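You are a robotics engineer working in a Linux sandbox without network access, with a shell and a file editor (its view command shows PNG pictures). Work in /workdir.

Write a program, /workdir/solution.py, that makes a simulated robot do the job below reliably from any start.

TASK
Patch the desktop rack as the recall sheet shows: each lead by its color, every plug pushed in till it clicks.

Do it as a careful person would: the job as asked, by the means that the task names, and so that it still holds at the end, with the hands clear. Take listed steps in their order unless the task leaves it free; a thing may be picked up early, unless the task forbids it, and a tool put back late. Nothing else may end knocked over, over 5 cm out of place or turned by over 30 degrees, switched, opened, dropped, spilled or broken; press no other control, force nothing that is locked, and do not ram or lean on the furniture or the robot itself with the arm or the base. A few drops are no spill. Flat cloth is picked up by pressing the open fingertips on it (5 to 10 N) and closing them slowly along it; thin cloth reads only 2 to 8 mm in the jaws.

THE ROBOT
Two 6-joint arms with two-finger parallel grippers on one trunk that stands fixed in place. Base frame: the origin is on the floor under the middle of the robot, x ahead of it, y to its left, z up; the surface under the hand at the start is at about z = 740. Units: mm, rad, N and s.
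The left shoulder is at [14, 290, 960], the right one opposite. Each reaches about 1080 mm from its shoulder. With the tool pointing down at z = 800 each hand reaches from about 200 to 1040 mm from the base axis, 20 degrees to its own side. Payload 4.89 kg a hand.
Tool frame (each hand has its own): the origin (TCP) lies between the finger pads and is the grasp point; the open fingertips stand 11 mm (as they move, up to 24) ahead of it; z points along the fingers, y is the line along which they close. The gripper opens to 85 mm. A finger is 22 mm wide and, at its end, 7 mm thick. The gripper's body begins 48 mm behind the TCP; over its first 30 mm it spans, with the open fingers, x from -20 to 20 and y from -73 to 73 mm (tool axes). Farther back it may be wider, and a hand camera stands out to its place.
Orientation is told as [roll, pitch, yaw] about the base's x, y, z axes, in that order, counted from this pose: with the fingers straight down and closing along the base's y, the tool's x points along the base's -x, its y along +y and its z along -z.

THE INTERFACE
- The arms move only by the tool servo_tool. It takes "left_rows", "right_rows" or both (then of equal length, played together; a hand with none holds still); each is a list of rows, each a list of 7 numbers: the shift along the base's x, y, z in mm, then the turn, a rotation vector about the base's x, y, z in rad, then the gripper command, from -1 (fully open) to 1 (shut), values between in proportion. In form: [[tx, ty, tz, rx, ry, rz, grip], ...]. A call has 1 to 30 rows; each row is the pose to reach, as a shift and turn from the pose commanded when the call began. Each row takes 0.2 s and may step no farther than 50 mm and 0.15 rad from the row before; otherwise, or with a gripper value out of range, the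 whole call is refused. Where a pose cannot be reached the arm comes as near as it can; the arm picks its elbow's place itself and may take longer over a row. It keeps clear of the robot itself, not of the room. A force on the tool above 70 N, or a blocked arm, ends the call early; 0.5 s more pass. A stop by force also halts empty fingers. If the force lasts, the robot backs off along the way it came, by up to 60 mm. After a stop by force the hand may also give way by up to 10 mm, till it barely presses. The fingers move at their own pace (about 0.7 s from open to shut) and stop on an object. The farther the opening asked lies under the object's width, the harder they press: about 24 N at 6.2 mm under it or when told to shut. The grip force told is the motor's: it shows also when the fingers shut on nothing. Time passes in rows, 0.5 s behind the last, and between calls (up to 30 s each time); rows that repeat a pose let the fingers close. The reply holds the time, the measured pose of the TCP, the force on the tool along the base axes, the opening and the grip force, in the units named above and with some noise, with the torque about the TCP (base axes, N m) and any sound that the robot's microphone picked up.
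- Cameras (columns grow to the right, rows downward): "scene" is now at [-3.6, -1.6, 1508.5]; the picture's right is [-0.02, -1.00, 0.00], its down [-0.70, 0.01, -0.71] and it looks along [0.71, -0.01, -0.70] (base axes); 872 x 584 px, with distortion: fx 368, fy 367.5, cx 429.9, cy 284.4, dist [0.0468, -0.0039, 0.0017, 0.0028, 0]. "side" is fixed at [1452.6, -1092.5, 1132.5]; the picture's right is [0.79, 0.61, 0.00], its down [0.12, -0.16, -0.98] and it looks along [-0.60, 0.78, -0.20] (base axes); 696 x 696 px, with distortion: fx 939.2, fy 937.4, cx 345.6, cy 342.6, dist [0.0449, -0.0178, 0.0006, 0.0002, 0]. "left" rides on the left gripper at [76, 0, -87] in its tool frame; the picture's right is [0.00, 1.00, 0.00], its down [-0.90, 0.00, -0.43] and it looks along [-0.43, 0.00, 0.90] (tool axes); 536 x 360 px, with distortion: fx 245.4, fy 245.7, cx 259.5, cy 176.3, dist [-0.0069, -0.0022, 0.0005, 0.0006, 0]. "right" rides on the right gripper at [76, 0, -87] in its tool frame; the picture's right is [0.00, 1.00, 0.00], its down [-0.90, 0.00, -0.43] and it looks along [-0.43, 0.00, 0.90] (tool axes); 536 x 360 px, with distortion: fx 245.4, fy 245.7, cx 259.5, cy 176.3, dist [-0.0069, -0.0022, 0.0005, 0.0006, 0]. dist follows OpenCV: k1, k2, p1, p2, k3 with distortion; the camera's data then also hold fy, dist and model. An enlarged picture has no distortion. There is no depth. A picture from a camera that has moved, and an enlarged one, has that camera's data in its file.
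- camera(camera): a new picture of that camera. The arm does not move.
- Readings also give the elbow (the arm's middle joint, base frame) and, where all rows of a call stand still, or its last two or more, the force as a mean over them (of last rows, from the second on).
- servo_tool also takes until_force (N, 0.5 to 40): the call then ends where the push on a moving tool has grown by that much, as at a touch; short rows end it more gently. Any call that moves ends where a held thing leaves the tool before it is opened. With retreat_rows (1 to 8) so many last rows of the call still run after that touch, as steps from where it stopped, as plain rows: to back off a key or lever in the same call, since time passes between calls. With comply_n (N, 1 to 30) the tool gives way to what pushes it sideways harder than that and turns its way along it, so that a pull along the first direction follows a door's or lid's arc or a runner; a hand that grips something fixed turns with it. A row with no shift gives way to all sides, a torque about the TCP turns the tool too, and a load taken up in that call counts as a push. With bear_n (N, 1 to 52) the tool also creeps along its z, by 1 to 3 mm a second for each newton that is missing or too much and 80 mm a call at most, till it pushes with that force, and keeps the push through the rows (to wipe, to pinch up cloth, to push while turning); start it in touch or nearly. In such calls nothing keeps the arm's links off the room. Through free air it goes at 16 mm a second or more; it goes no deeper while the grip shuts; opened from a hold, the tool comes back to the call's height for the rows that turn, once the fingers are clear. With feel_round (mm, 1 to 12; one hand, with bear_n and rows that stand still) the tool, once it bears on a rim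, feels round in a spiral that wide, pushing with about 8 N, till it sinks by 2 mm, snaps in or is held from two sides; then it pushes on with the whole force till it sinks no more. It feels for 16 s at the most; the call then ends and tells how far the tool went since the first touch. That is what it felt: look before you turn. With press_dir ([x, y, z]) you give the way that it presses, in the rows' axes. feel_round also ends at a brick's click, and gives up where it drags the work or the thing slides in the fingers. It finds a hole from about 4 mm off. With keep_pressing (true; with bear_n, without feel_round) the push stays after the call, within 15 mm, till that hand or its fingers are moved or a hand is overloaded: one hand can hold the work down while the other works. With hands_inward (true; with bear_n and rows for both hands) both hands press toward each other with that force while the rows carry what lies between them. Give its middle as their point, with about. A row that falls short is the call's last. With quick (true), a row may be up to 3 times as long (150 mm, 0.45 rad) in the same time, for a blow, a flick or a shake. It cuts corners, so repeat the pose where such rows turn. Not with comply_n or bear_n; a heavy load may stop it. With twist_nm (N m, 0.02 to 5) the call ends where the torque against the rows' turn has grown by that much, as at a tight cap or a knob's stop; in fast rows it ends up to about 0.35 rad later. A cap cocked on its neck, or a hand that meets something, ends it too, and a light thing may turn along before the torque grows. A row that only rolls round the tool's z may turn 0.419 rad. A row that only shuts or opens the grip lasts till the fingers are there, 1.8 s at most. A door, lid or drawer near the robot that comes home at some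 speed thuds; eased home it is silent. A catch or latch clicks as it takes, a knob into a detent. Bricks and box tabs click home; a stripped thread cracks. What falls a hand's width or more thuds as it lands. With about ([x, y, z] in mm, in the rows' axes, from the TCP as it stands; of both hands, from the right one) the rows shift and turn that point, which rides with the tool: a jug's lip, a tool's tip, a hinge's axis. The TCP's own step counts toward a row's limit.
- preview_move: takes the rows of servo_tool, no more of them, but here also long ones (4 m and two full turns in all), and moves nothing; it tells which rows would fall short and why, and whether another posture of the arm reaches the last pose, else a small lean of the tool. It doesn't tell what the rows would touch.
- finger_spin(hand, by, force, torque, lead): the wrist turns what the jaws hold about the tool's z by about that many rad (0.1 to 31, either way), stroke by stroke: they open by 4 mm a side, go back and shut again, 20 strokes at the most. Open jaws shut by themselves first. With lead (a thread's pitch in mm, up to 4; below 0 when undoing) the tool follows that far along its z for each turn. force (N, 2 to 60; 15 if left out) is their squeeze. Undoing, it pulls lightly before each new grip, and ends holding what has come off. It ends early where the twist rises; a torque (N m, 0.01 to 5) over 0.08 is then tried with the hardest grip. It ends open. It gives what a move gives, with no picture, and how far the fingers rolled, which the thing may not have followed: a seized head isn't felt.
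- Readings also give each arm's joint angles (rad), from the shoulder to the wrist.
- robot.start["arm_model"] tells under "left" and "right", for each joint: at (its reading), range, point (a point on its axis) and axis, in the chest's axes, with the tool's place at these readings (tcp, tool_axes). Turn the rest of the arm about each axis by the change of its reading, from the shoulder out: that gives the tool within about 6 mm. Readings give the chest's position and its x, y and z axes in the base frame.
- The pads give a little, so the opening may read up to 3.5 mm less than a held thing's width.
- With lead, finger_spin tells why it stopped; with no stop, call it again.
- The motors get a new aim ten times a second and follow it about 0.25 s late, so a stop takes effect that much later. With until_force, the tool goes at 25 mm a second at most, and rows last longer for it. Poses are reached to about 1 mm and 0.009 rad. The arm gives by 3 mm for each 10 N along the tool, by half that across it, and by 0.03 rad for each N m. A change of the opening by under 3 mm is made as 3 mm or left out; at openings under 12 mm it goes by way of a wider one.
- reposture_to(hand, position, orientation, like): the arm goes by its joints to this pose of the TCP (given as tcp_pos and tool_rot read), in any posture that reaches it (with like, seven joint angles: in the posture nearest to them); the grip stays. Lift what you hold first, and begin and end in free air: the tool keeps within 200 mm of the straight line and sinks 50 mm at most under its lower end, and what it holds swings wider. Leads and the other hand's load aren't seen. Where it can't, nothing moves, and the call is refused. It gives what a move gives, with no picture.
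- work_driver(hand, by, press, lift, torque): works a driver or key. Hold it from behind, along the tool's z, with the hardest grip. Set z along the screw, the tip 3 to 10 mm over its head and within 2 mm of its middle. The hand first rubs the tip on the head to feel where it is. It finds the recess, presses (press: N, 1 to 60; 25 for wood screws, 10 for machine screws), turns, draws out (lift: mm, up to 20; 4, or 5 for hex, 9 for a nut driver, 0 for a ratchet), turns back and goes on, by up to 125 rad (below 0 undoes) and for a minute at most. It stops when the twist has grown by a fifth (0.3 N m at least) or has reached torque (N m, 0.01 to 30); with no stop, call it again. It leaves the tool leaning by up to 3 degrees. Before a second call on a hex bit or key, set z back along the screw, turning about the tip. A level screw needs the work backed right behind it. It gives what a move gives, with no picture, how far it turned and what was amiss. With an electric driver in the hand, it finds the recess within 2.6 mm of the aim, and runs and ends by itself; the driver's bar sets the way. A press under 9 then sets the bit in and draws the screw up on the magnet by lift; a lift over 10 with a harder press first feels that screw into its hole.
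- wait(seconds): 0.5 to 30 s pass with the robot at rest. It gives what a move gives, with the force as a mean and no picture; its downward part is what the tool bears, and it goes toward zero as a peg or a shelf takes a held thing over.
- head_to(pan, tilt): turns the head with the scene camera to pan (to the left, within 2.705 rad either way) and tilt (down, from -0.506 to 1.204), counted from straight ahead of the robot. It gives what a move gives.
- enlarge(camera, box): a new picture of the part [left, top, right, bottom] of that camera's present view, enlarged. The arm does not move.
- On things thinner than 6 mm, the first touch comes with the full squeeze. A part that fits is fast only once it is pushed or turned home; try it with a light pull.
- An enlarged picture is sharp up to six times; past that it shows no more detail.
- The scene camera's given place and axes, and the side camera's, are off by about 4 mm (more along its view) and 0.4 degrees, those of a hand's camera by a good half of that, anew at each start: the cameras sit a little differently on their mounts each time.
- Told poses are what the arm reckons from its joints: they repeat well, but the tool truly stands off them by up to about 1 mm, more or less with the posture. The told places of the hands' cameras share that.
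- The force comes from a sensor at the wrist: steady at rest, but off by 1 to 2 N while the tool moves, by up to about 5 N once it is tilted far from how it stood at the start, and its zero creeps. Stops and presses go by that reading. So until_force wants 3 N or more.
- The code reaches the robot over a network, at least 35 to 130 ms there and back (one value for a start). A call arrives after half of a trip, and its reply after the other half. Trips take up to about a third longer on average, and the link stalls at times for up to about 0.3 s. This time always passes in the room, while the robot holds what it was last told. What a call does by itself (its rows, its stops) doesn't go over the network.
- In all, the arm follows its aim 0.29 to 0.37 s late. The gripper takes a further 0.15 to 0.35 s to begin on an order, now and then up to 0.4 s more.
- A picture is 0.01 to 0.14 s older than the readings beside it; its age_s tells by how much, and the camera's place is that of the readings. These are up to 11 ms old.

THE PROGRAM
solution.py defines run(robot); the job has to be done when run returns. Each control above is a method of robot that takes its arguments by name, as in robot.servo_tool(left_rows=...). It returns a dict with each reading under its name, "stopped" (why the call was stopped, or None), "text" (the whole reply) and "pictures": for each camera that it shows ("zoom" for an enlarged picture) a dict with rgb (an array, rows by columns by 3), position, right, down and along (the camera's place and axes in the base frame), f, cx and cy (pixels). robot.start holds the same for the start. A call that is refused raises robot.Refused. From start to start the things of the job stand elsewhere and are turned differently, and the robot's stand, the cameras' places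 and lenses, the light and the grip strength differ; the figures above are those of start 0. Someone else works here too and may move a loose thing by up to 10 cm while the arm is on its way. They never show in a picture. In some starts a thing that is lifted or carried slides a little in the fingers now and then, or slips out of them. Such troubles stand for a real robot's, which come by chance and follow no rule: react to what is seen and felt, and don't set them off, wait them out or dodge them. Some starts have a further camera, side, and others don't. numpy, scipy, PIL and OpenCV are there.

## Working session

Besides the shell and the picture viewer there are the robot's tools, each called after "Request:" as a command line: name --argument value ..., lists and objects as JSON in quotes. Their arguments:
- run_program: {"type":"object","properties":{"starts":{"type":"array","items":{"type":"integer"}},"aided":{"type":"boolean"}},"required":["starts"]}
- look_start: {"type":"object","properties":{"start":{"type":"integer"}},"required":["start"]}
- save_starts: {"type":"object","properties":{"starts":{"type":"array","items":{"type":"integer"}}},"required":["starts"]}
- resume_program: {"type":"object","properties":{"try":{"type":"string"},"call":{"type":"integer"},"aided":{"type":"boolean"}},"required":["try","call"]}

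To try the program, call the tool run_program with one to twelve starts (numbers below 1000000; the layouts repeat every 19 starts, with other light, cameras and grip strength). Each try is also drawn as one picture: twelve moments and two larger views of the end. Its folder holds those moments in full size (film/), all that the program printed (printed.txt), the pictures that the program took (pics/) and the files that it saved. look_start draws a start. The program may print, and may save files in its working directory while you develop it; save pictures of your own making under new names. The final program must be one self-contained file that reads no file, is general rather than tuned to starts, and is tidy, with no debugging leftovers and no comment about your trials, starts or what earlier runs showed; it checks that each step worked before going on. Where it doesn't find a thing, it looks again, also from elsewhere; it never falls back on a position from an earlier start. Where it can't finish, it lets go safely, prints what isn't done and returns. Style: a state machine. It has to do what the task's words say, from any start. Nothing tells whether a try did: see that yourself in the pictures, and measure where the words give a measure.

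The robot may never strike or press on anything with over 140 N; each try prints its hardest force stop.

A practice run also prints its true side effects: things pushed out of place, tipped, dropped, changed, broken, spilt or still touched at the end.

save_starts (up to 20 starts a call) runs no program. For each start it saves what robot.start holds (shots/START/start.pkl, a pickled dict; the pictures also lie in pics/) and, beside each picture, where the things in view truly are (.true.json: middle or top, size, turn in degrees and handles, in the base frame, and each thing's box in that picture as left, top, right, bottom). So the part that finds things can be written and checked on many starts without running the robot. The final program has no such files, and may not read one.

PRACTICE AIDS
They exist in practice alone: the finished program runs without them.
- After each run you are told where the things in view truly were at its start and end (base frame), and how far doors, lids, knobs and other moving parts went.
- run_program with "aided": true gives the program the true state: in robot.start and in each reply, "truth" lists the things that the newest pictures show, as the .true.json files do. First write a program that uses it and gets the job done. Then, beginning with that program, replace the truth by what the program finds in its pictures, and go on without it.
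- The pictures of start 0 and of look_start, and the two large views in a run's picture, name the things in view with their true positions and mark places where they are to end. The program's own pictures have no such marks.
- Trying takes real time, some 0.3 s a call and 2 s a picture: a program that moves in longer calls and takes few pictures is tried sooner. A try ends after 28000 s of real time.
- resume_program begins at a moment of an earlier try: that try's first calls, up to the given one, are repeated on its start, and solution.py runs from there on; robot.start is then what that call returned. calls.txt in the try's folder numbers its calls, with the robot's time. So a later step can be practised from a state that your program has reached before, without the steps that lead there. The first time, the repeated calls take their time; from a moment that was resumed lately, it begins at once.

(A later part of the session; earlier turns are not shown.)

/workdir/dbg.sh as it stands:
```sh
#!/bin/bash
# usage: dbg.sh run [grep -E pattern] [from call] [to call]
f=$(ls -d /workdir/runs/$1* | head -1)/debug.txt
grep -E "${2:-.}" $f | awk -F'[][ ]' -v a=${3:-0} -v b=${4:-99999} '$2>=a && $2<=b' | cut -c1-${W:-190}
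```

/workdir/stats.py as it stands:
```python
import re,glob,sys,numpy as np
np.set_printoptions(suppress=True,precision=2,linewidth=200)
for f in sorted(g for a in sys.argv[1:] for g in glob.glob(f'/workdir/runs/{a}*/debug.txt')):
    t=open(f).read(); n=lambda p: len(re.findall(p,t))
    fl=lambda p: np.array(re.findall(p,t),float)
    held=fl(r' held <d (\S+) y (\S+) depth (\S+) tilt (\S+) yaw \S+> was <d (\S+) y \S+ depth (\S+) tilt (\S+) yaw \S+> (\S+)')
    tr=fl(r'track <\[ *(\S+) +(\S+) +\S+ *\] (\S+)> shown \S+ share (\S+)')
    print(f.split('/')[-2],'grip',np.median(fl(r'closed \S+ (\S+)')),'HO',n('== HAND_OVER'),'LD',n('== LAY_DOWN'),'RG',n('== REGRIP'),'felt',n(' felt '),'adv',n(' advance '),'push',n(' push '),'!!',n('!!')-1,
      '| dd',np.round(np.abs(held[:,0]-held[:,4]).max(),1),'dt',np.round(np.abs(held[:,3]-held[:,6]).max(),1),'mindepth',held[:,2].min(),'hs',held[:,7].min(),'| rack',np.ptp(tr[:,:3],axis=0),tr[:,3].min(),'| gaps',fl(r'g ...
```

Request:
run_program --starts '[42,43,44,45,46,47,48,49,50,55,56,38]' --aided true

```text
start 42: the program ran to its end; ended at 1714 s after 848 calls; force stops 0; side effects: none; picture: runs/019_start42/film.png
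truly, at the start (base frame, mm): red lead middle [980.0, -143.0, 748.0]; red plug middle [855.0, -163.0, 751.0], turned 90.0 degrees; red plug middle [855.0, -123.0, 751.0], turned 90.0 degrees; yellow lead middle [981.0, -219.0, 748.0]; yellow plug middle [856.0, -239.0, 751.0], turned 90.0 degrees; yellow plug middle [855.0, -199.0, 751.0], turned 90.0 degrees; green lead middle [981.0, -295.0, 748.0]; green plug middle [856.0, -315.0, 751.0], turned 90.0 degrees; green plug middle [856.0, -275.0, 751.0], turned 90.0 degrees; white lead middle [974.0, 375.0, 748.0]; white plug middle [849.0, 355.0, 751.0], turned 90.0 degrees; white plug middle [849.0, 395.0, 751.0], turned 90.0 degrees; blue lead middle [974.0, 475.0, 748.0]; blue plug middle [849.0, 455.0, 751.0], turned 90.0 degrees; blue plug middle [849.0, 495.0, 751.0], turned 90.0 degrees; recall sheet middle [675.0, 100.0, 873.0], turned 90.0 degrees
truly, at the end (base frame, mm): red lead middle [1011.0, -9.0, 762.0]; red plug middle [901.0, 47.0, 784.0], turned 89.0 degrees; red plug middle [901.0, -57.0, 784.0], turned 90.0 degrees; yellow lead middle [1013.0, 31.0, 765.0]; yellow plug middle [901.0, 82.0, 784.0], turned 89.0 degrees; yellow plug middle [901.0, -22.0, 784.0], turned 90.0 degrees; green lead middle [1013.0, 150.0, 766.0]; green plug middle [995.0, 336.0, 766.0], turned -179.0 degrees; green plug middle [901.0, 13.0, 784.0], turned 91.0 degrees; white lead middle [1001.0, 272.0, 754.0]; white plug middle [901.0, 223.0, 784.0], turned 90.0 degrees; white plug middle [975.0, 156.0, 746.0], turned 167.0 degrees; blue lead middle [990.0, 337.0, 772.0]; blue plug middle [901.0, 258.0, 784.0], turned 91.0 degrees; blue plug middle [975.0, 226.0, 747.0], turned -165.0 degrees; teal t-shirt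 middle [710.0, 690.0, 767.0], its own corners (two of the hem, then the upper outer ends) [[687.0, 741.0, 748.0], [716.0, 686.0, 747.0], [648.0, 658.0, 746.0], [825.0, 734.0, 746.0]], the middle of its top edge [745.0, 645.0, 747.0], 22% lying open
[30 t63 p8] !! PICK: the plug has slipped out of the jaws
[126 t248 p20] !! PICK: the white plug is not where it was seen
[239 t503 p37] !! PICK: the jaws did not close on the plug
[259 t551 p40] !! PICK: the jaws did not close on the plug
[281 t596 p43] !! PICK: the jaws did not close on the plug
[302 t645 p46] !! PICK: the jaws did not close on the plug
[453 t951 p62] !! AIM: the plug has slipped out of the jaws
[478 t997 p73] !! FIND_PLUG: no loose blue plug is to be seen where a hand can take it
[503 t1046 p84] !! FIND_PLUG: no loose blue plug is to be seen where a hand can take it
[528 t1090 p95] !! FIND_PLUG: no loose blue plug is to be seen where a hand can take it
[553 t1133 p106] !! FIND_PLUG: no loose blue plug is to be seen where a hand can take it
[578 t1175 p117] !! FIND_PLUG: no loose blue plug is to be seen where a hand can take it
[603 t1215 p128] !! FIND_PLUG: no loose blue plug is to be seen where a hand can take it
[687 t1395 p138] !! INSERT: the plug has slipped out of the jaws
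[765 t1556 p160] !! FIND_PLUG: no loose green plug is to be seen where a hand can take it
[790 t1602 p171] !! FIND_PLUG: no loose green plug is to be seen where a hand can take it
[805 t1635 p177] !! PICK: the green plug is not where it was seen
[830 t1685 p188] !! FIND_PLUG: no loose green plug is to be seen where a hand can take it
[847 t1710 p199] !! Not done: white in jack 6, blue in jack 7, green in jack 8
calls 848 pics 200 real s 1567

start 43: the program ran to its end; ended at 1882 s after 813 calls; force stops 0; side effects: none; picture: runs/019_start43/film.png
truly, at the start (base frame, mm): red lead middle [813.0, -203.0, 748.0]; red plug middle [689.0, -225.0, 751.0], turned 91.0 degrees; red plug middle [688.0, -185.0, 751.0], turned 91.0 degrees; yellow lead middle [815.0, -280.0, 748.0]; yellow plug middle [690.0, -301.0, 751.0], turned 91.0 degrees; yellow plug middle [689.0, -261.0, 751.0], turned 91.0 degrees; green lead middle [816.0, -356.0, 748.0]; green plug middle [691.0, -377.0, 751.0], turned 91.0 degrees; green plug middle [691.0, -337.0, 751.0], turned 91.0 degrees; white lead middle [824.0, 325.0, 748.0]; white plug middle [699.0, 305.0, 751.0], turned 90.0 degrees; white plug middle [699.0, 345.0, 751.0], turned 90.0 degrees; blue lead middle [824.0, 425.0, 748.0]; blue plug middle [699.0, 405.0, 751.0], turned 90.0 degrees; blue plug middle [699.0, 445.0, 751.0], turned 90.0 degrees; recall sheet middle [525.0, 50.0, 873.0], turned 90.0 degrees
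truly, at the end (base frame, mm): red lead middle [864.0, -55.0, 763.0]; red plug middle [761.0, 0.0, 784.0], turned 89.0 degrees; red plug middle [758.0, -105.0, 784.0], turned 89.0 degrees; yellow lead middle [875.0, -66.0, 764.0]; yellow plug middle [840.0, 59.0, 747.0], turned 19.0 degrees; yellow plug middle [759.0, -70.0, 784.0], turned 89.0 degrees; green lead middle [881.0, 84.0, 767.0]; green plug middle [764.0, 140.0, 784.0], turned 89.0 degrees; green plug middle [834.0, -40.0, 755.0], turned 162.0 degrees; white lead middle [871.0, 129.0, 765.0]; white plug middle [765.0, 175.0, 784.0], turned 88.0 degrees; white plug middle [763.0, 70.0, 784.0], turned 89.0 degrees; blue lead middle [873.0, 162.0, 765.0]; blue plug middle [766.0, 210.0, 784.0], turned 88.0 degrees; blue plug middle [763.0, 105.0, 784.0], turned 89.0 degrees; teal t-shirt middle [560.0, 640.0, 767.0], its own corners (two of the hem, then the upper outer ends) [[537.0, 691.0, 748.0], [566.0, 636.0, 747.0], [498.0, 608.0, 746.0], [675.0, 684.0, 746.0]], the middle of its top edge [595.0, 595.0, 747.0], 22% lying open
[52 t120 p12] !! PICK: the red plug is not where it was seen
[89 t205 p18] !! STEADY: the other hand does not bear on the rack
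[153 t342 p25] !! AIM: the plug has slipped out of the jaws
[314 t689 p44] !! INSERT: the plug has slipped out of the jaws
[327 t720 p48] !! PICK: the yellow plug is not where it was seen
[345 t765 p52] !! AIM: there is no clear way for the left arm
[358 t802 p55] !! PICK: the yellow plug is not where it was seen
[393 t895 p67] !! PICK: the yellow plug is not where it was seen
[428 t984 p79] !! PICK: the yellow plug is not where it was seen
[463 t1074 p91] !! PICK: the yellow plug is not where it was seen
[581 t1339 p106] !! PICK: the jaws did not close on the plug
[642 t1483 p120] !! AIM: there is no clear way for the right arm
[713 t1646 p133] !! REGRIP: the jaws did not close on the plug
[731 t1689 p136] !! AIM: there is no clear way for the left arm
[745 t1724 p139] !! PICK: the green plug is not where it was seen
[812 t1878 p157] !! Not done: yellow in jack 5, green in jack 3
calls 813 pics 158 real s 1801

start 44: the program ran to its end; ended at 1427 s after 618 calls; force stops 0; side effects: none; picture: runs/019_start44/film.png
truly, at the start (base frame, mm): red lead middle [924.0, -299.0, 748.0]; red plug middle [799.0, -319.0, 751.0], turned 90.0 degrees; red plug middle [799.0, -279.0, 751.0], turned 90.0 degrees; yellow lead middle [924.0, -375.0, 748.0]; yellow plug middle [799.0, -395.0, 751.0], turned 90.0 degrees; yellow plug middle [799.0, -355.0, 751.0], turned 90.0 degrees; green lead middle [924.0, -451.0, 748.0]; green plug middle [799.0, -471.0, 751.0], turned 90.0 degrees; green plug middle [799.0, -431.0, 751.0], turned 90.0 degrees; white lead middle [924.0, 225.0, 748.0]; white plug middle [799.0, 205.0, 751.0], turned 90.0 degrees; white plug middle [799.0, 245.0, 751.0], turned 90.0 degrees; blue lead middle [924.0, 325.0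, 748.0]; blue plug middle [799.0, 305.0, 751.0], turned 90.0 degrees; blue plug middle [799.0, 345.0, 751.0], turned 90.0 degrees; recall sheet middle [625.0, -50.0, 873.0], turned 90.0 degrees
truly, at the end (base frame, mm): red lead middle [948.0, -170.0, 758.0]; red plug middle [851.0, -103.0, 784.0], turned 90.0 degrees; red plug middle [851.0, -207.0, 784.0], turned 90.0 degrees; yellow lead middle [960.0, -127.0, 766.0]; yellow plug middle [851.0, -68.0, 784.0], turned 90.0 degrees; yellow plug middle [851.0, -172.0, 784.0], turned 90.0 degrees; green lead middle [950.0, -49.0, 778.0]; green plug middle [851.0, 37.0, 784.0], turned 90.0 degrees; green plug middle [851.0, -137.0, 784.0], turned 90.0 degrees; white lead middle [961.0, 23.0, 764.0]; white plug middle [851.0, 72.0, 784.0], turned 90.0 degrees; white plug middle [851.0, -32.0, 784.0], turned 91.0 degrees; blue lead middle [960.0, 59.0, 765.0]; blue plug middle [851.0, 107.0, 784.0], turned 90.0 degrees; blue plug middle [851.0, 3.0, 784.0], turned 90.0 degrees; teal t-shirt middle [660.0, 540.0, 767.0], its own corners (two of the hem, then the upper outer ends) [[637.0, 591.0, 748.0], [666.0, 536.0, 747.0], [598.0, 508.0, 746.0], [775.0, 584.0, 746.0]], the middle of its top edge [695.0, 495.0, 747.0], 22% lying open
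[35 t76 p8] !! AIM: the plug has slipped out of the jaws
[80 t170 p15] !! PICK: the red plug is not where it was seen
[129 t283 p22] !! PICK: the plug has slipped out of the jaws
[187 t407 p29] !! AIM: the plug has slipped out of the jaws
[289 t676 p44] !! PICK: the jaws did not close on the plug
[351 t815 p53] !! INSERT: the plug has slipped out of the jaws
[361 t843 p56] !! PICK: the yellow plug is not where it was seen
[380 t885 p60] !! AIM: there is no clear way for the right arm
[397 t932 p63] !! PICK: the right hand did not get where it should
[617 t1422 p100] !! All plugs have clicked in as the sheet shows.
calls 618 pics 101 real s 1421

start 45: the program ran to its end; ended at 1831 s after 767 calls; force stops 0; side effects: none; picture: runs/019_start45/film.png
truly, at the start (base frame, mm): red lead middle [870.0, -308.0, 748.0]; red plug middle [745.0, -326.0, 751.0], turned 89.0 degrees; red plug middle [746.0, -286.0, 751.0], turned 89.0 degrees; yellow lead middle [869.0, -385.0, 748.0]; yellow plug middle [744.0, -402.0, 751.0], turned 89.0 degrees; yellow plug middle [744.0, -362.0, 751.0], turned 89.0 degrees; green lead middle [867.0, -461.0, 748.0]; green plug middle [742.0, -478.0, 751.0], turned 89.0 degrees; green plug middle [743.0, -438.0, 751.0], turned 89.0 degrees; white lead middle [874.0, 225.0, 748.0]; white plug middle [749.0, 205.0, 751.0], turned 90.0 degrees; white plug middle [749.0, 245.0, 751.0], turned 90.0 degrees; blue lead middle [874.0, 325.0, 748.0]; blue plug middle [749.0, 305.0, 751.0], turned 90.0 degrees; blue plug middle [749.0, 345.0, 751.0], turned 90.0 degrees; recall sheet middle [575.0, -50.0, 873.0], turned 90.0 degrees
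truly, at the end (base frame, mm): red lead middle [928.0, -160.0, 763.0]; red plug middle [822.0, -99.0, 784.0], turned 89.0 degrees; red plug middle [821.0, -204.0, 784.0], turned 90.0 degrees; yellow lead middle [929.0, -125.0, 767.0]; yellow plug middle [822.0, -64.0, 784.0], turned 89.0 degrees; yellow plug middle [821.0, -169.0, 784.0], turned 90.0 degrees; green lead middle [931.0, -68.0, 765.0]; green plug middle [884.0, 68.0, 749.0], turned 22.0 degrees; green plug middle [822.0, -134.0, 784.0], turned 90.0 degrees; white lead middle [924.0, 24.0, 763.0]; white plug middle [822.0, 76.0, 784.0], turned 90.0 degrees; white plug middle [822.0, -29.0, 784.0], turned 90.0 degrees; blue lead middle [940.0, 101.0, 759.0]; blue plug middle [823.0, 111.0, 784.0], turned 89.0 degrees; blue plug middle [921.0, -30.0, 748.0], turned 170.0 degrees; teal t-shirt middle [610.0, 540.0, 767.0], its own corners (two of the hem, then the upper outer ends) [[587.0, 591.0, 748.0], [616.0, 536.0, 747.0], [548.0, 508.0, 746.0], [725.0, 584.0, 746.0]], the middle of its top edge [645.0, 495.0, 747.0], 22% lying open
[119 t239 p17] !! PICK: the plug has slipped out of the jaws
[232 t485 p32] !! PICK: the yellow plug is not where it was seen
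[289 t613 p39] !! AIM: the plug has slipped out of the jaws
[356 t767 p48] !! INSERT: the plug has slipped out of the jaws
[368 t805 p51] !! PICK: the blue plug is not where it was seen
[400 t887 p63] !! PICK: the blue plug is not where it was seen
[491 t1146 p88] !! AIM: there is no clear way for the right arm
[526 t1232 p99] !! FIND_PLUG: no loose blue plug is to be seen where a hand can take it
[616 t1454 p114] !! PICK: the green plug is not where it was seen
[649 t1542 p126] !! PICK: the green plug is not where it was seen
[682 t1633 p138] !! PICK: the green plug is not where it was seen
[715 t1720 p150] !! PICK: the green plug is not where it was seen
[748 t1806 p162] !! PICK: the green plug is not where it was seen
[766 t1828 p174] !! Not done: blue in jack 7, green in jack 8
calls 767 pics 175 real s 1682

start 46: the program ran to its end; ended at 1614 s after 777 calls; force stops 0; side effects: none; picture: runs/019_start46/film.png
truly, at the start (base frame, mm): red lead middle [977.0, -259.0, 748.0]; red plug middle [852.0, -276.0, 751.0], turned 89.0 degrees; red plug middle [853.0, -236.0, 751.0], turned 89.0 degrees; yellow lead middle [975.0, -335.0, 748.0]; yellow plug middle [850.0, -352.0, 751.0], turned 89.0 degrees; yellow plug middle [851.0, -312.0, 751.0], turned 89.0 degrees; green lead middle [973.0, -411.0, 748.0]; green plug middle [848.0, -428.0, 751.0], turned 89.0 degrees; green plug middle [849.0, -388.0, 751.0], turned 89.0 degrees; white lead middle [974.0, 275.0, 748.0]; white plug middle [849.0, 255.0, 751.0], turned 90.0 degrees; white plug middle [849.0, 295.0, 751.0], turned 90.0 degrees; blue lead middle [974.0, 375.0, 748.0]; blue plug middle [849.0, 355.0, 751.0], turned 90.0 degrees; blue plug middle [849.0, 395.0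, 751.0], turned 90.0 degrees; recall sheet middle [675.0, 0.0, 873.0], turned 90.0 degrees
truly, at the end (base frame, mm): red lead middle [1008.0, -111.0, 760.0]; red plug middle [901.0, -53.0, 784.0], turned 89.0 degrees; red plug middle [901.0, -157.0, 784.0], turned 90.0 degrees; yellow lead middle [1022.0, -94.0, 761.0]; yellow plug middle [945.0, 7.0, 747.0], turned 40.0 degrees; yellow plug middle [901.0, -122.0, 784.0], turned 90.0 degrees; green lead middle [1001.0, 2.0, 777.0]; green plug middle [901.0, 87.0, 784.0], turned -88.0 degrees; green plug middle [901.0, -87.0, 784.0], turned 90.0 degrees; white lead middle [1011.0, 74.0, 764.0]; white plug middle [901.0, 122.0, 784.0], turned 90.0 degrees; white plug middle [901.0, 18.0, 784.0], turned 90.0 degrees; blue lead middle [1029.0, 163.0, 764.0]; blue plug middle [901.0, 158.0, 784.0], turned 90.0 degrees; blue plug middle [926.0, 130.0, 794.0], turned 119.0 degrees; teal t-shirt middle [710.0, 590.0, 767.0], its own corners (two of the hem, then the upper outer ends) [[687.0, 641.0, 748.0], [716.0, 586.0, 747.0], [648.0, 558.0, 746.0], [825.0, 634.0, 746.0]], the middle of its top edge [745.0, 545.0, 747.0], 22% lying open
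[33 t70 p8] !! PICK: the plug has slipped out of the jaws
[78 t160 p15] !! PICK: the red plug is not where it was seen
[135 t277 p22] !! AIM: the plug has slipped out of the jaws
[250 t548 p37] !! PICK: the jaws did not close on the plug
[312 t680 p46] !! INSERT: the plug has slipped out of the jaws
[338 t736 p57] !! FIND_PLUG: no loose yellow plug is to be seen where a hand can take it
[362 t783 p68] !! FIND_PLUG: no loose yellow plug is to be seen where a hand can take it
[386 t832 p79] !! FIND_PLUG: no loose yellow plug is to be seen where a hand can take it
[410 t878 p90] !! FIND_PLUG: no loose yellow plug is to be seen where a hand can take it
[434 t927 p101] !! FIND_PLUG: no loose yellow plug is to be seen where a hand can take it
[458 t978 p112] !! FIND_PLUG: no loose yellow plug is to be seen where a hand can take it
[521 t1114 p119] !! AIM: the plug has slipped out of the jaws
[546 t1160 p130] !! FIND_PLUG: no loose blue plug is to be seen where a hand can take it
[571 t1202 p141] !! FIND_PLUG: no loose blue plug is to be seen where a hand can take it
[596 t1246 p152] !! FIND_PLUG: no loose blue plug is to be seen where a hand can take it
[621 t1294 p163] !! FIND_PLUG: no loose blue plug is to be seen where a hand can take it
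[646 t1336 p174] !! FIND_PLUG: no loose blue plug is to be seen where a hand can take it
[671 t1386 p185] !! FIND_PLUG: no loose blue plug is to be seen where a hand can take it
[776 t1610 p206] !! Not done: yellow in jack 5, blue in jack 7
calls 777 pics 207 real s 1537

start 47: the program ran to its end; ended at 1062 s after 469 calls; force stops 0; side effects: none; picture: runs/019_start47/film.png
truly, at the start (base frame, mm): red lead middle [871.0, -311.0, 748.0]; red plug middle [745.0, -326.0, 751.0], turned 88.0 degrees; red plug middle [747.0, -286.0, 751.0], turned 88.0 degrees; yellow lead middle [868.0, -387.0, 748.0]; yellow plug middle [742.0, -402.0, 751.0], turned 88.0 degrees; yellow plug middle [744.0, -362.0, 751.0], turned 88.0 degrees; green lead middle [865.0, -463.0, 748.0]; green plug middle [739.0, -478.0, 751.0], turned 88.0 degrees; green plug middle [741.0, -438.0, 751.0], turned 88.0 degrees; white lead middle [874.0, 225.0, 748.0]; white plug middle [749.0, 205.0, 751.0], turned 90.0 degrees; white plug middle [749.0, 245.0, 751.0], turned 90.0 degrees; blue lead middle [874.0, 325.0, 748.0]; blue plug middle [749.0, 305.0, 751.0], turned 90.0 degrees; blue plug middle [749.0, 345.0, 751.0], turned 90.0 degrees; recall sheet middle [575.0, -50.0, 873.0], turned 90.0 degrees
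truly, at the end (base frame, mm): red lead middle [909.0, -165.0, 767.0]; red plug middle [800.0, -102.0, 784.0], turned 90.0 degrees; red plug middle [801.0, -207.0, 784.0], turned 91.0 degrees; yellow lead middle [911.0, -121.0, 768.0]; yellow plug middle [800.0, -67.0, 784.0], turned 90.0 degrees; yellow plug middle [801.0, -172.0, 784.0], turned 91.0 degrees; green lead middle [899.0, -49.0, 778.0]; green plug middle [800.0, 38.0, 784.0], turned 90.0 degrees; green plug middle [800.0, -137.0, 784.0], turned 91.0 degrees; white lead middle [909.0, 25.0, 764.0]; white plug middle [799.0, 73.0, 784.0], turned 90.0 degrees; white plug middle [800.0, -32.0, 784.0], turned 91.0 degrees; blue lead middle [909.0, 60.0, 765.0]; blue plug middle [799.0, 108.0, 784.0], turned 90.0 degrees; blue plug middle [800.0, 3.0, 784.0], turned 91.0 degrees; teal t-shirt middle [610.0, 540.0, 767.0], its own corners (two of the hem, then the upper outer ends) [[587.0, 591.0, 748.0], [616.0, 536.0, 747.0], [548.0, 508.0, 746.0], [725.0, 584.0, 746.0]], the middle of its top edge [645.0, 495.0, 747.0], 22% lying open
[44 t96 p10] !! INSERT: the plug has slipped out of the jaws
[137 t307 p25] !! PICK: the white plug is not where it was seen
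[260 t586 p40] !! PICK: the plug has slipped out of the jaws
[347 t792 p51] !! AIM: the plug has slipped out of the jaws
[468 t1058 p78] !! All plugs have clicked in as the sheet shows.
calls 469 pics 79 real s 1114

start 48: the program ran to its end; ended at 1824 s after 798 calls; force stops 0; side effects: none; picture: runs/019_start48/film.png
truly, at the start (base frame, mm): red lead middle [972.0, -199.0, 748.0]; red plug middle [848.0, -224.0, 751.0], turned 92.0 degrees; red plug middle [847.0, -184.0, 751.0], turned 92.0 degrees; yellow lead middle [975.0, -275.0, 748.0]; yellow plug middle [851.0, -300.0, 751.0], turned 92.0 degrees; yellow plug middle [849.0, -260.0, 751.0], turned 92.0 degrees; green lead middle [978.0, -351.0, 748.0]; green plug middle [854.0, -376.0, 751.0], turned 92.0 degrees; green plug middle [852.0, -336.0, 751.0], turned 92.0 degrees; white lead middle [972.0, 323.0, 748.0]; white plug middle [847.0, 304.0, 751.0], turned 90.0 degrees; white plug middle [847.0, 344.0, 751.0], turned 90.0 degrees; blue lead middle [973.0, 424.0, 748.0]; blue plug middle [848.0, 404.0, 751.0], turned 90.0 degrees; blue plug middle [848.0, 444.0, 751.0], turned 90.0 degrees; recall sheet middle [675.0, 50.0, 873.0], turned 90.0 degrees
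truly, at the end (base frame, mm): red lead middle [1006.0, -64.0, 758.0]; red plug middle [901.0, -3.0, 784.0], turned 89.0 degrees; red plug middle [901.0, -108.0, 784.0], turned 90.0 degrees; yellow lead middle [1010.0, -19.0, 764.0]; yellow plug middle [901.0, 32.0, 784.0], turned 89.0 degrees; yellow plug middle [901.0, -72.0, 784.0], turned 91.0 degrees; green lead middle [1030.0, -41.0, 761.0]; green plug middle [901.0, -37.0, 784.0], turned 90.0 degrees; green plug middle [936.0, -98.0, 748.0], turned 127.0 degrees; white lead middle [1013.0, 150.0, 760.0]; white plug middle [901.0, 172.0, 784.0], turned 90.0 degrees; white plug middle [937.0, 45.0, 747.0], turned 143.0 degrees; blue lead middle [1011.0, 163.0, 767.0]; blue plug middle [901.0, 207.0, 784.0], turned 90.0 degrees; blue plug middle [901.0, 103.0, 784.0], turned 91.0 degrees; teal t-shirt middle [710.0, 640.0, 767.0], its own corners (two of the hem, then the upper outer ends) [[687.0, 691.0, 748.0], [716.0, 636.0, 747.0], [648.0, 608.0, 746.0], [825.0, 684.0, 746.0]], the middle of its top edge [745.0, 595.0, 747.0], 22% lying open
[54 t120 p12] !! PICK: the red plug is not where it was seen
[112 t253 p19] !! AIM: the plug has slipped out of the jaws
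[173 t396 p28] !! INSERT: the plug has slipped out of the jaws
[200 t468 p39] !! FIND_PLUG: no loose white plug is to be seen where a hand can take it
[225 t533 p50] !! FIND_PLUG: no loose white plug is to be seen where a hand can take it
[234 t559 p53] !! PICK: no hand can take the white plug where it lies
[265 t657 p64] !! FIND_PLUG: no loose white plug is to be seen where a hand can take it
[296 t752 p75] !! FIND_PLUG: no loose white plug is to be seen where a hand can take it
[327 t847 p86] !! FIND_PLUG: no loose white plug is to be seen where a hand can take it
[383 t970 p93] !! PICK: the plug has slipped out of the jaws
[448 t1120 p101] !! AIM: the plug has slipped out of the jaws
[561 t1406 p118] !! AIM: there is no clear way for the right arm
[633 t1557 p136] !! FIND_PLUG: no loose green plug is to be seen where a hand can take it
[657 t1597 p147] !! FIND_PLUG: no loose green plug is to be seen where a hand can take it
[681 t1638 p158] !! FIND_PLUG: no loose green plug is to be seen where a hand can take it
[705 t1676 p169] !! FIND_PLUG: no loose green plug is to be seen where a hand can take it
[729 t1718 p180] !! FIND_PLUG: no loose green plug is to be seen where a hand can take it
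[753 t1756 p191] !! FIND_PLUG: no loose green plug is to be seen where a hand can take it
[777 t1796 p202] !! FIND_PLUG: no loose green plug is to be seen where a hand can take it
[797 t1820 p215] !! Not done: white in jack 6, green in jack 8
calls 798 pics 216 real s 1704

start 49: the program ran to its end; ended at 1147 s after 531 calls; force stops 0; side effects: none; picture: runs/019_start49/film.png
truly, at the start (base frame, mm): red lead middle [917.0, -192.0, 748.0]; red plug middle [794.0, -220.0, 751.0], turned 93.0 degrees; red plug middle [791.0, -180.0, 751.0], turned 94.0 degrees; yellow lead middle [922.0, -268.0, 748.0]; yellow plug middle [798.0, -295.0, 751.0], turned 93.0 degrees; yellow plug middle [796.0, -256.0, 751.0], turned 93.0 degrees; green lead middle [926.0, -344.0, 748.0]; green plug middle [803.0, -371.0, 751.0], turned 93.0 degrees; green plug middle [801.0, -331.0, 751.0], turned 93.0 degrees; white lead middle [924.0, 325.0, 748.0]; white plug middle [799.0, 305.0, 751.0], turned 90.0 degrees; white plug middle [799.0, 345.0, 751.0], turned 90.0 degrees; blue lead middle [924.0, 425.0, 748.0]; blue plug middle [799.0, 405.0, 751.0], turned 90.0 degrees; blue plug middle [799.0, 445.0, 751.0], turned 90.0 degrees; recall sheet middle [625.0, 50.0, 873.0], turned 90.0 degrees
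truly, at the end (base frame, mm): red lead middle [965.0, -60.0, 766.0]; red plug middle [860.0, 4.0, 784.0], turned 89.0 degrees; red plug middle [859.0, -101.0, 784.0], turned 90.0 degrees; yellow lead middle [969.0, -15.0, 767.0]; yellow plug middle [860.0, 39.0, 784.0], turned 89.0 degrees; yellow plug middle [859.0, -66.0, 784.0], turned 90.0 degrees; green lead middle [959.0, 57.0, 780.0]; green plug middle [860.0, 144.0, 784.0], turned -90.0 degrees; green plug middle [859.0, -31.0, 784.0], turned 90.0 degrees; white lead middle [968.0, 134.0, 763.0]; white plug middle [861.0, 179.0, 784.0], turned 89.0 degrees; white plug middle [860.0, 74.0, 784.0], turned 90.0 degrees; blue lead middle [970.0, 167.0, 771.0]; blue plug middle [861.0, 214.0, 784.0], turned 89.0 degrees; blue plug middle [860.0, 109.0, 784.0], turned 90.0 degrees; teal t-shirt middle [660.0, 640.0, 767.0], its own corners (two of the hem, then the upper outer ends) [[637.0, 691.0, 748.0], [666.0, 636.0, 747.0], [598.0, 608.0, 746.0], [775.0, 684.0, 746.0]], the middle of its top edge [695.0, 595.0, 747.0], 22% lying open
[83 t169 p14] !! INSERT: the plug has slipped out of the jaws
[125 t263 p21] !! PICK: the white plug is not where it was seen
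[216 t459 p32] !! PICK: the plug has slipped out of the jaws
[269 t571 p39] !! AIM: the plug has slipped out of the jaws
[384 t819 p54] !! AIM: there is no clear way for the left arm
[530 t1144 p82] !! All plugs have clicked in as the sheet shows.
calls 531 pics 83 real s 1198

start 50: the program ran to its end; ended at 1228 s after 575 calls; force stops 0; side effects: none; picture: runs/019_start50/film.png
truly, at the start (base frame, mm): red lead middle [974.0, -299.0, 748.0]; red plug middle [849.0, -319.0, 751.0], turned 90.0 degrees; red plug middle [849.0, -279.0, 751.0], turned 90.0 degrees; yellow lead middle [974.0, -375.0, 748.0]; yellow plug middle [849.0, -395.0, 751.0], turned 90.0 degrees; yellow plug middle [849.0, -355.0, 751.0], turned 90.0 degrees; green lead middle [974.0, -451.0, 748.0]; green plug middle [849.0, -471.0, 751.0], turned 90.0 degrees; green plug middle [849.0, -431.0, 751.0], turned 90.0 degrees; white lead middle [974.0, 223.0, 748.0]; white plug middle [849.0, 203.0, 751.0], turned 90.0 degrees; white plug middle [849.0, 243.0, 751.0], turned 90.0 degrees; blue lead middle [973.0, 323.0, 748.0]; blue plug middle [848.0, 303.0, 751.0], turned 90.0 degrees; blue plug middle [848.0, 343.0, 751.0], turned 90.0 degrees; recall sheet middle [675.0, -50.0, 873.0], turned 90.0 degrees
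truly, at the end (base frame, mm): red lead middle [1009.0, -162.0, 764.0]; red plug middle [901.0, -103.0, 784.0], turned 89.0 degrees; red plug middle [901.0, -207.0, 784.0], turned 90.0 degrees; yellow lead middle [1012.0, -118.0, 766.0]; yellow plug middle [901.0, -68.0, 784.0], turned 89.0 degrees; yellow plug middle [901.0, -173.0, 784.0], turned 90.0 degrees; green lead middle [1000.0, -48.0, 780.0]; green plug middle [901.0, 37.0, 784.0], turned -89.0 degrees; green plug middle [901.0, -137.0, 784.0], turned 90.0 degrees; white lead middle [1011.0, 22.0, 762.0]; white plug middle [901.0, 72.0, 784.0], turned 90.0 degrees; white plug middle [901.0, -33.0, 784.0], turned 91.0 degrees; blue lead middle [1012.0, 52.0, 766.0]; blue plug middle [901.0, 107.0, 784.0], turned 90.0 degrees; blue plug middle [901.0, 2.0, 784.0], turned 90.0 degrees; teal t-shirt middle [710.0, 540.0, 767.0], its own corners (two of the hem, then the upper outer ends) [[687.0, 591.0, 748.0], [716.0, 536.0, 747.0], [648.0, 508.0, 746.0], [825.0, 584.0, 746.0]], the middle of its top edge [745.0, 495.0, 747.0], 22% lying open
[93 t186 p22] !! PICK: the red plug is not where it was seen
[146 t305 p29] !! AIM: the plug has slipped out of the jaws
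[205 t427 p36] !! HAND_OVER: the plug has slipped out of the jaws
[287 t603 p46] !! INSERT: the plug has slipped out of the jaws
[484 t1041 p69] !! PICK: the plug has slipped out of the jaws
[574 t1223 p98] !! All plugs have clicked in as the sheet shows.
calls 575 pics 99 real s 1183

start 55: the program ran to its end; ended at 1585 s after 755 calls; force stops 0; side effects: none; picture: runs/019_start55/film.png
truly, at the start (base frame, mm): red lead middle [972.0, -209.0, 748.0]; red plug middle [847.0, -223.0, 751.0], turned 87.0 degrees; red plug middle [849.0, -183.0, 751.0], turned 87.0 degrees; yellow lead middle [969.0, -285.0, 748.0]; yellow plug middle [843.0, -299.0, 751.0], turned 87.0 degrees; yellow plug middle [845.0, -259.0, 751.0], turned 87.0 degrees; green lead middle [965.0, -361.0, 748.0]; green plug middle [839.0, -375.0, 751.0], turned 87.0 degrees; green plug middle [841.0, -335.0, 751.0], turned 87.0 degrees; white lead middle [974.0, 325.0, 748.0]; white plug middle [849.0, 305.0, 751.0], turned 90.0 degrees; white plug middle [849.0, 345.0, 751.0], turned 90.0 degrees; blue lead middle [974.0, 425.0, 748.0]; blue plug middle [849.0, 405.0, 751.0], turned 90.0 degrees; blue plug middle [849.0, 445.0, 751.0], turned 90.0 degrees; recall sheet middle [675.0, 50.0, 873.0], turned 90.0 degrees
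truly, at the end (base frame, mm): red lead middle [1010.0, -59.0, 762.0]; red plug middle [901.0, -3.0, 784.0], turned 89.0 degrees; red plug middle [901.0, -107.0, 784.0], turned 90.0 degrees; yellow lead middle [1035.0, -78.0, 762.0]; yellow plug middle [901.0, -73.0, 784.0], turned 90.0 degrees; yellow plug middle [930.0, -65.0, 749.0], turned 97.0 degrees; green lead middle [1018.0, 35.0, 776.0]; green plug middle [965.0, 168.0, 754.0], turned 55.0 degrees; green plug middle [901.0, -37.0, 784.0], turned 90.0 degrees; white lead middle [1011.0, 123.0, 763.0]; white plug middle [901.0, 173.0, 784.0], turned 91.0 degrees; white plug middle [901.0, 68.0, 784.0], turned 90.0 degrees; blue lead middle [1011.0, 158.0, 764.0]; blue plug middle [901.0, 207.0, 784.0], turned 90.0 degrees; blue plug middle [901.0, 103.0, 784.0], turned 90.0 degrees; teal t-shirt middle [710.0, 640.0, 767.0], its own corners (two of the hem, then the upper outer ends) [[687.0, 691.0, 748.0], [716.0, 636.0, 747.0], [648.0, 608.0, 746.0], [825.0, 684.0, 746.0]], the middle of its top edge [745.0, 595.0, 747.0], 22% lying open
[20 t45 p8] !! PICK: the red plug is not where it was seen
[108 t230 p19] !! AIM: the plug has slipped out of the jaws
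[204 t449 p32] !! INSERT: the plug has slipped out of the jaws
[266 t568 p47] !! FIND_PLUG: no loose yellow plug is to be seen where a hand can take it
[290 t608 p58] !! FIND_PLUG: no loose yellow plug is to be seen where a hand can take it
[314 t650 p69] !! FIND_PLUG: no loose yellow plug is to be seen where a hand can take it
[338 t694 p80] !! FIND_PLUG: no loose yellow plug is to be seen where a hand can take it
[362 t738 p91] !! FIND_PLUG: no loose yellow plug is to be seen where a hand can take it
[386 t781 p102] !! FIND_PLUG: no loose yellow plug is to be seen where a hand can take it
[410 t827 p113] !! FIND_PLUG: no loose yellow plug is to be seen where a hand can take it
[505 t1032 p124] !! PICK: the plug has slipped out of the jaws
[579 t1203 p136] !! PICK: the green plug is not where it was seen
[610 t1269 p148] !! PICK: the green plug is not where it was seen
[641 t1339 p160] !! PICK: the green plug is not where it was seen
[672 t1411 p172] !! PICK: the green plug is not where it was seen
[703 t1482 p184] !! PICK: the green plug is not where it was seen
[734 t1553 p196] !! PICK: the green plug is not where it was seen
[754 t1580 p209] !! Not done: yellow in jack 5, green in jack 8
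calls 755 pics 210 real s 1485

start 56: the program ran to its end; ended at 1436 s after 640 calls; force stops 0; side effects: none; picture: runs/019_start56/film.png
truly, at the start (base frame, mm): red lead middle [974.0, -149.0, 748.0]; red plug middle [849.0, -169.0, 751.0], turned 90.0 degrees; red plug middle [849.0, -129.0, 751.0], turned 90.0 degrees; yellow lead middle [974.0, -225.0, 748.0]; yellow plug middle [849.0, -245.0, 751.0], turned 90.0 degrees; yellow plug middle [849.0, -205.0, 751.0], turned 90.0 degrees; green lead middle [974.0, -301.0, 748.0]; green plug middle [849.0, -321.0, 751.0], turned 90.0 degrees; green plug middle [849.0, -281.0, 751.0], turned 90.0 degrees; white lead middle [974.0, 375.0, 748.0]; white plug middle [849.0, 355.0, 751.0], turned 90.0 degrees; white plug middle [849.0, 395.0, 751.0], turned 90.0 degrees; blue lead middle [974.0, 475.0, 748.0]; blue plug middle [849.0, 455.0, 751.0], turned 90.0 degrees; blue plug middle [849.0, 495.0, 751.0], turned 90.0 degrees; recall sheet middle [675.0, 100.0, 873.0], turned 90.0 degrees
truly, at the end (base frame, mm): red lead middle [1010.0, -8.0, 762.0]; red plug middle [901.0, 47.0, 784.0], turned 89.0 degrees; red plug middle [901.0, -57.0, 784.0], turned 91.0 degrees; yellow lead middle [1012.0, 30.0, 765.0]; yellow plug middle [901.0, 82.0, 784.0], turned 89.0 degrees; yellow plug middle [901.0, -22.0, 784.0], turned 90.0 degrees; green lead middle [1000.0, 102.0, 779.0]; green plug middle [901.0, 188.0, 784.0], turned -90.0 degrees; green plug middle [901.0, 13.0, 784.0], turned 90.0 degrees; white lead middle [1008.0, 270.0, 759.0]; white plug middle [901.0, 223.0, 784.0], turned 90.0 degrees; white plug middle [931.0, 185.0, 749.0], turned 144.0 degrees; blue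 lead middle [1011.0, 206.0, 764.0]; blue plug middle [901.0, 258.0, 784.0], turned 90.0 degrees; blue plug middle [901.0, 153.0, 784.0], turned 90.0 degrees; teal t-shirt middle [710.0, 690.0, 767.0], its own corners (two of the hem, then the upper outer ends) [[687.0, 741.0, 748.0], [716.0, 686.0, 747.0], [648.0, 658.0, 746.0], [825.0, 734.0, 746.0]], the middle of its top edge [745.0, 645.0, 747.0], 22% lying open
[180 t388 p27] !! INSERT: the plug has slipped out of the jaws
[225 t504 p40] !! FIND_PLUG: no loose white plug is to be seen where a hand can take it
[252 t571 p51] !! FIND_PLUG: no loose white plug is to be seen where a hand can take it
[279 t637 p62] !! FIND_PLUG: no loose white plug is to be seen where a hand can take it
[306 t701 p73] !! FIND_PLUG: no loose white plug is to be seen where a hand can take it
[333 t776 p84] !! FIND_PLUG: no loose white plug is to be seen where a hand can take it
[386 t891 p91] !! HAND_OVER: the plug has slipped out of the jaws
[488 t1108 p103] !! PICK: the plug has slipped out of the jaws
[536 t1213 p110] !! PICK: the green plug is not where it was seen
[639 t1432 p133] !! Not done: white in jack 6
calls 640 pics 134 real s 1452

start 38: the program ran to its end; ended at 1120 s after 513 calls; force stops 0; side effects: none; picture: runs/019_start38/film.png
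truly, at the start (base frame, mm): red lead middle [823.0, -293.0, 748.0]; red plug middle [697.0, -307.0, 751.0], turned 87.0 degrees; red plug middle [699.0, -267.0, 751.0], turned 87.0 degrees; yellow lead middle [819.0, -370.0, 748.0]; yellow plug middle [693.0, -383.0, 751.0], turned 87.0 degrees; yellow plug middle [695.0, -343.0, 751.0], turned 87.0 degrees; green lead middle [815.0, -445.0, 748.0]; green plug middle [690.0, -459.0, 751.0], turned 87.0 degrees; green plug middle [692.0, -419.0, 751.0], turned 87.0 degrees; white lead middle [824.0, 225.0, 748.0]; white plug middle [699.0, 205.0, 751.0], turned 90.0 degrees; white plug middle [699.0, 245.0, 751.0], turned 90.0 degrees; blue lead middle [824.0, 325.0, 748.0]; blue plug middle [699.0, 305.0, 751.0], turned 90.0 degrees; blue plug middle [699.0, 345.0, 751.0], turned 90.0 degrees; recall sheet middle [525.0, -50.0, 873.0], turned 90.0 degrees
truly, at the end (base frame, mm): red lead middle [881.0, -166.0, 767.0]; red plug middle [778.0, -98.0, 784.0], turned 88.0 degrees; red plug middle [774.0, -203.0, 784.0], turned 89.0 degrees; yellow lead middle [886.0, -123.0, 768.0]; yellow plug middle [779.0, -63.0, 784.0], turned 88.0 degrees; yellow plug middle [775.0, -168.0, 784.0], turned 88.0 degrees; green lead middle [878.0, -49.0, 779.0]; green plug middle [782.0, 42.0, 784.0], turned 88.0 degrees; green plug middle [777.0, -133.0, 784.0], turned 88.0 degrees; white lead middle [886.0, 37.0, 765.0]; white plug middle [784.0, 76.0, 784.0], turned 88.0 degrees; white plug middle [780.0, -28.0, 784.0], turned 89.0 degrees; blue lead middle [890.0, 65.0, 770.0]; blue plug middle [785.0, 111.0, 784.0], turned 88.0 degrees; blue plug middle [781.0, 7.0, 784.0], turned 88.0 degrees; teal t-shirt middle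 [560.0, 540.0, 767.0], its own corners (two of the hem, then the upper outer ends) [[537.0, 591.0, 748.0], [566.0, 536.0, 747.0], [498.0, 508.0, 746.0], [675.0, 584.0, 746.0]], the middle of its top edge [595.0, 495.0, 747.0], 22% lying open
[35 t72 p8] !! AIM: the plug has slipped out of the jaws
[98 t211 p17] !! INSERT: the plug has slipped out of the jaws
[288 t627 p40] !! AIM: the plug has slipped out of the jaws
[345 t752 p47] !! PICK: the plug has slipped out of the jaws
[427 t936 p58] !! PICK: the green plug is not where it was seen
[512 t1116 p81] !! All plugs have clicked in as the sheet shows.
calls 513 pics 82 real s 1180
```

```bash
cd /workdir && python3 stats.py 019 | cut -c1-220; for r in runs/019*; do echo $r $(grep -m1 cwd $r/debug.txt | cut -c1-200); done; for s in 43; do ./dbg.sh 019_start$s '.' 70 100; done
```

```text
019_start38 grip 40.9 HO 0 LD 1 RG 0 felt 1 adv 13 push 10 !! 11 | dd 3.1 dt 6.4 mindepth 2.6 hs 0.77 | rack [3.8  1.9  0.87] 0.79 | gaps -0.75 0 cal [0.96 0.82] Fmax 24.9
019_start42 grip 31.7 HO 3 LD 5 RG 0 felt 0 adv 7 push 7 !! 23 | dd 2.0 dt 7.1 mindepth -0.6 hs 0.78 | rack [2.1  4.6  0.67] 0.74 | gaps 0.0 0 cal [0.85 0.92] Fmax 24.2
019_start43 grip 28.7 HO 2 LD 1 RG 2 felt 4 adv 13 push 16 !! 19 | dd 10.8 dt 11.8 mindepth 2.2 hs 0.59 | rack [2.4  3.4  0.52] 0.63 | gaps 21.25 7 cal [0.96 0.96] Fmax 23.9
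019_start44 grip 34.7 HO 0 LD 3 RG 0 felt 0 adv 10 push 10 !! 15 | dd 1.4 dt 8.8 mindepth -0.3 hs 0.73 | rack [2.   1.8  0.43] 0.65 | gaps -0.5 0 cal [0.96 0.96] Fmax 25.2
019_start45 grip 31.65 HO 1 LD 2 RG 1 felt 1 adv 8 push 9 !! 18 | dd 7.8 dt 7.1 mindepth -5.4 hs 0.61 | rack [2.3  2.3  0.57] 0.79 | gaps -0.75 4 cal [0.97 0.93] Fmax 24.9
019_start46 grip 23.8 HO 1 LD 1 RG 0 felt 0 adv 9 push 8 !! 24 | dd 2.3 dt 9.3 mindepth 1.9 hs 0.82 | rack [3.2  1.8  0.48] 0.8 | gaps -0.5 0 cal [0.96 0.95] Fmax 24.8
019_start47 grip 29.85 HO 0 LD 1 RG 0 felt 0 adv 10 push 10 !! 9 | dd 1.2 dt 3.6 mindepth 4.8 hs 0.74 | rack [2.7  2.5  0.56] 0.82 | gaps -0.75 0 cal [0.96 0.96] Fmax 23.6
019_start48 grip 39.6 HO 1 LD 1 RG 0 felt 0 adv 9 push 8 !! 25 | dd 0.9 dt 0.8 mindepth 3.1 hs 0.79 | rack [3.  2.4 0.5] 0.75 | gaps -0.5 0 cal [0.96 0.94] Fmax 25.5
019_start49 grip 42.849999999999994 HO 1 LD 1 RG 0 felt 0 adv 10 push 10 !! 10 | dd 1.1 dt 1.5 mindepth 3.8 hs 0.81 | rack [1.7  2.1  0.94] 0.78 | gaps -0.5 0 cal [0.88 0.96] Fmax 23.0
019_start50 grip 37.7 HO 3 LD 1 RG 0 felt 0 adv 10 push 10 !! 11 | dd 1.5 dt 6.8 mindepth 2.4 hs 0.83 | rack [1.3  2.   0.54] 0.77 | gaps -0.75 0 cal [0.97 0.96] Fmax 27.8
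019_start55 grip 31.7 HO 1 LD 1 RG 0 felt 0 adv 8 push 8 !! 22 | dd 1.2 dt 5.6 mindepth 2.9 hs 0.79 | rack [2.3  1.8  0.45] 0.78 | gaps -1.0 0 cal [0.96 0.95] Fmax 24.4
019_start56 grip 31.9 HO 4 LD 2 RG 0 felt 0 adv 10 push 9 !! 14 | dd 11.1 dt 12.2 mindepth 3.1 hs 0.64 | rack [1.7  2.5  0.53] 0.75 | gaps -0.5 0 cal [0.96 0.96] Fmax 23.8
runs/019_start38 [0 t0 p-1] cwd /workdir/runs/019_start38 38 {5: 'carry', 0: 'carry', 6: 'lift', 1: 'ready', 2: 'lay', 8: 'moved'}
runs/019_start42 [0 t0 p-1] cwd /workdir/runs/019_start42 42 {5: 'carry', 6: 'carry', 0: 'lift', 7: 'ready', 3: 'lay', 2: 'moved'}
runs/019_start43 [0 t0 p-1] cwd /workdir/runs/019_start43 43 {2: 'carry', 8: 'carry', 9: 'lift', 5: 'ready', 7: 'lay', 1: 'moved'}
runs/019_start44 [0 t0 p-1] cwd /workdir/runs/019_start44 44 {3: 'carry', 0: 'carry', 2: 'lift', 5: 'ready', 4: 'lay', 1: 'moved'}
runs/019_start45 [0 t0 p-1] cwd /workdir/runs/019_start45 45 {9: 'carry', 6: 'carry', 2: 'lift', 7: 'ready', 8: 'lay', 5: 'moved'}
runs/019_start46 [0 t0 p-1] cwd /workdir/runs/019_start46 46 {2: 'carry', 6: 'carry', 0: 'lift', 5: 'ready', 4: 'lay', 1: 'moved'}
runs/019_start47 [0 t0 p-1] cwd /workdir/runs/019_start47 47 {7: 'carry', 8: 'carry', 5: 'lift', 0: 'ready', 1: 'lay', 2: 'moved'}
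runs/019_start48 [0 t0 p-1] cwd /workdir/runs/019_start48 48 {5: 'carry', 2: 'carry', 4: 'lift', 3: 'ready', 7: 'lay', 1: 'moved'}
runs/019_start49 [0 t0 p-1] cwd /workdir/runs/019_start49 49 {5: 'carry', 3: 'carry', 4: 'lift', 1: 'ready', 7: 'lay', 2: 'moved'}
runs/019_start50 [0 t0 p-1] cwd /workdir/runs/019_start50 50 {3: 'carry', 2: 'carry', 9: 'lift', 4: 'ready', 0: 'lay', 1: 'moved'}
runs/019_start55 [0 t0 p-1] cwd /workdir/runs/019_start55 55 {2: 'carry', 1: 'carry', 7: 'lift', 4: 'ready', 8: 'lay', 0: 'moved'}
runs/019_start56 [0 t0 p-1] cwd /workdir/runs/019_start56 56 {4: 'carry', 9: 'carry', 6: 'lift', 3: 'ready', 0: 'lay', 7: 'moved'}
[74 t179 p16] offered <[793.6 -10.8 852.6] yaw -1.6 pitch -0.7> <d -13.7 y -0.87 depth 2.8 tilt 6.3 yaw -0.8> was <d -14.8 y 0.00 depth 4.0 tilt 5.9 yaw 0.0> 0.98
[80 t187 p16] closed 12.8 28.7
[83 t194 p16] == AIM red 3
[85 t196 p17] track <[701.   53.6 738.2] -1.56> shown 0.36 share 0.93
[86 t196 p18] held <d 22.5 y 0.36 depth 6.0 tilt -0.6 yaw 0.0> was <d 22.6 y 0.00 depth 7.2 tilt 0.3 yaw 0.0> 0.81
[86 t196 p18] insertion roll -0.0 0.0
[86 t196 p18] == STEADY red 3
[89 t205 p18] press [  24.  -170.9  104.1] at [-0.8 -0.1  6.1] [-8.9 -1.4 29.1] 2.02
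[89 t205 p18] !! STEADY: the other hand does not bear on the rack
[89 t205 p18] == RECOVER red 3
[91 t209 p18] put down <[799.3  -9.1 749.5] yaw 0.0 pitch 0.0>
[95 t222 p18] == FIND_RACK red 3
[98 t230 p19] rack <[702.7  53.6 741.3] -1.27> 0.61 0.77
[98 t230 p19] == CHOOSE red 3
[98 t230 p19] == FIND_PLUG red 3
```

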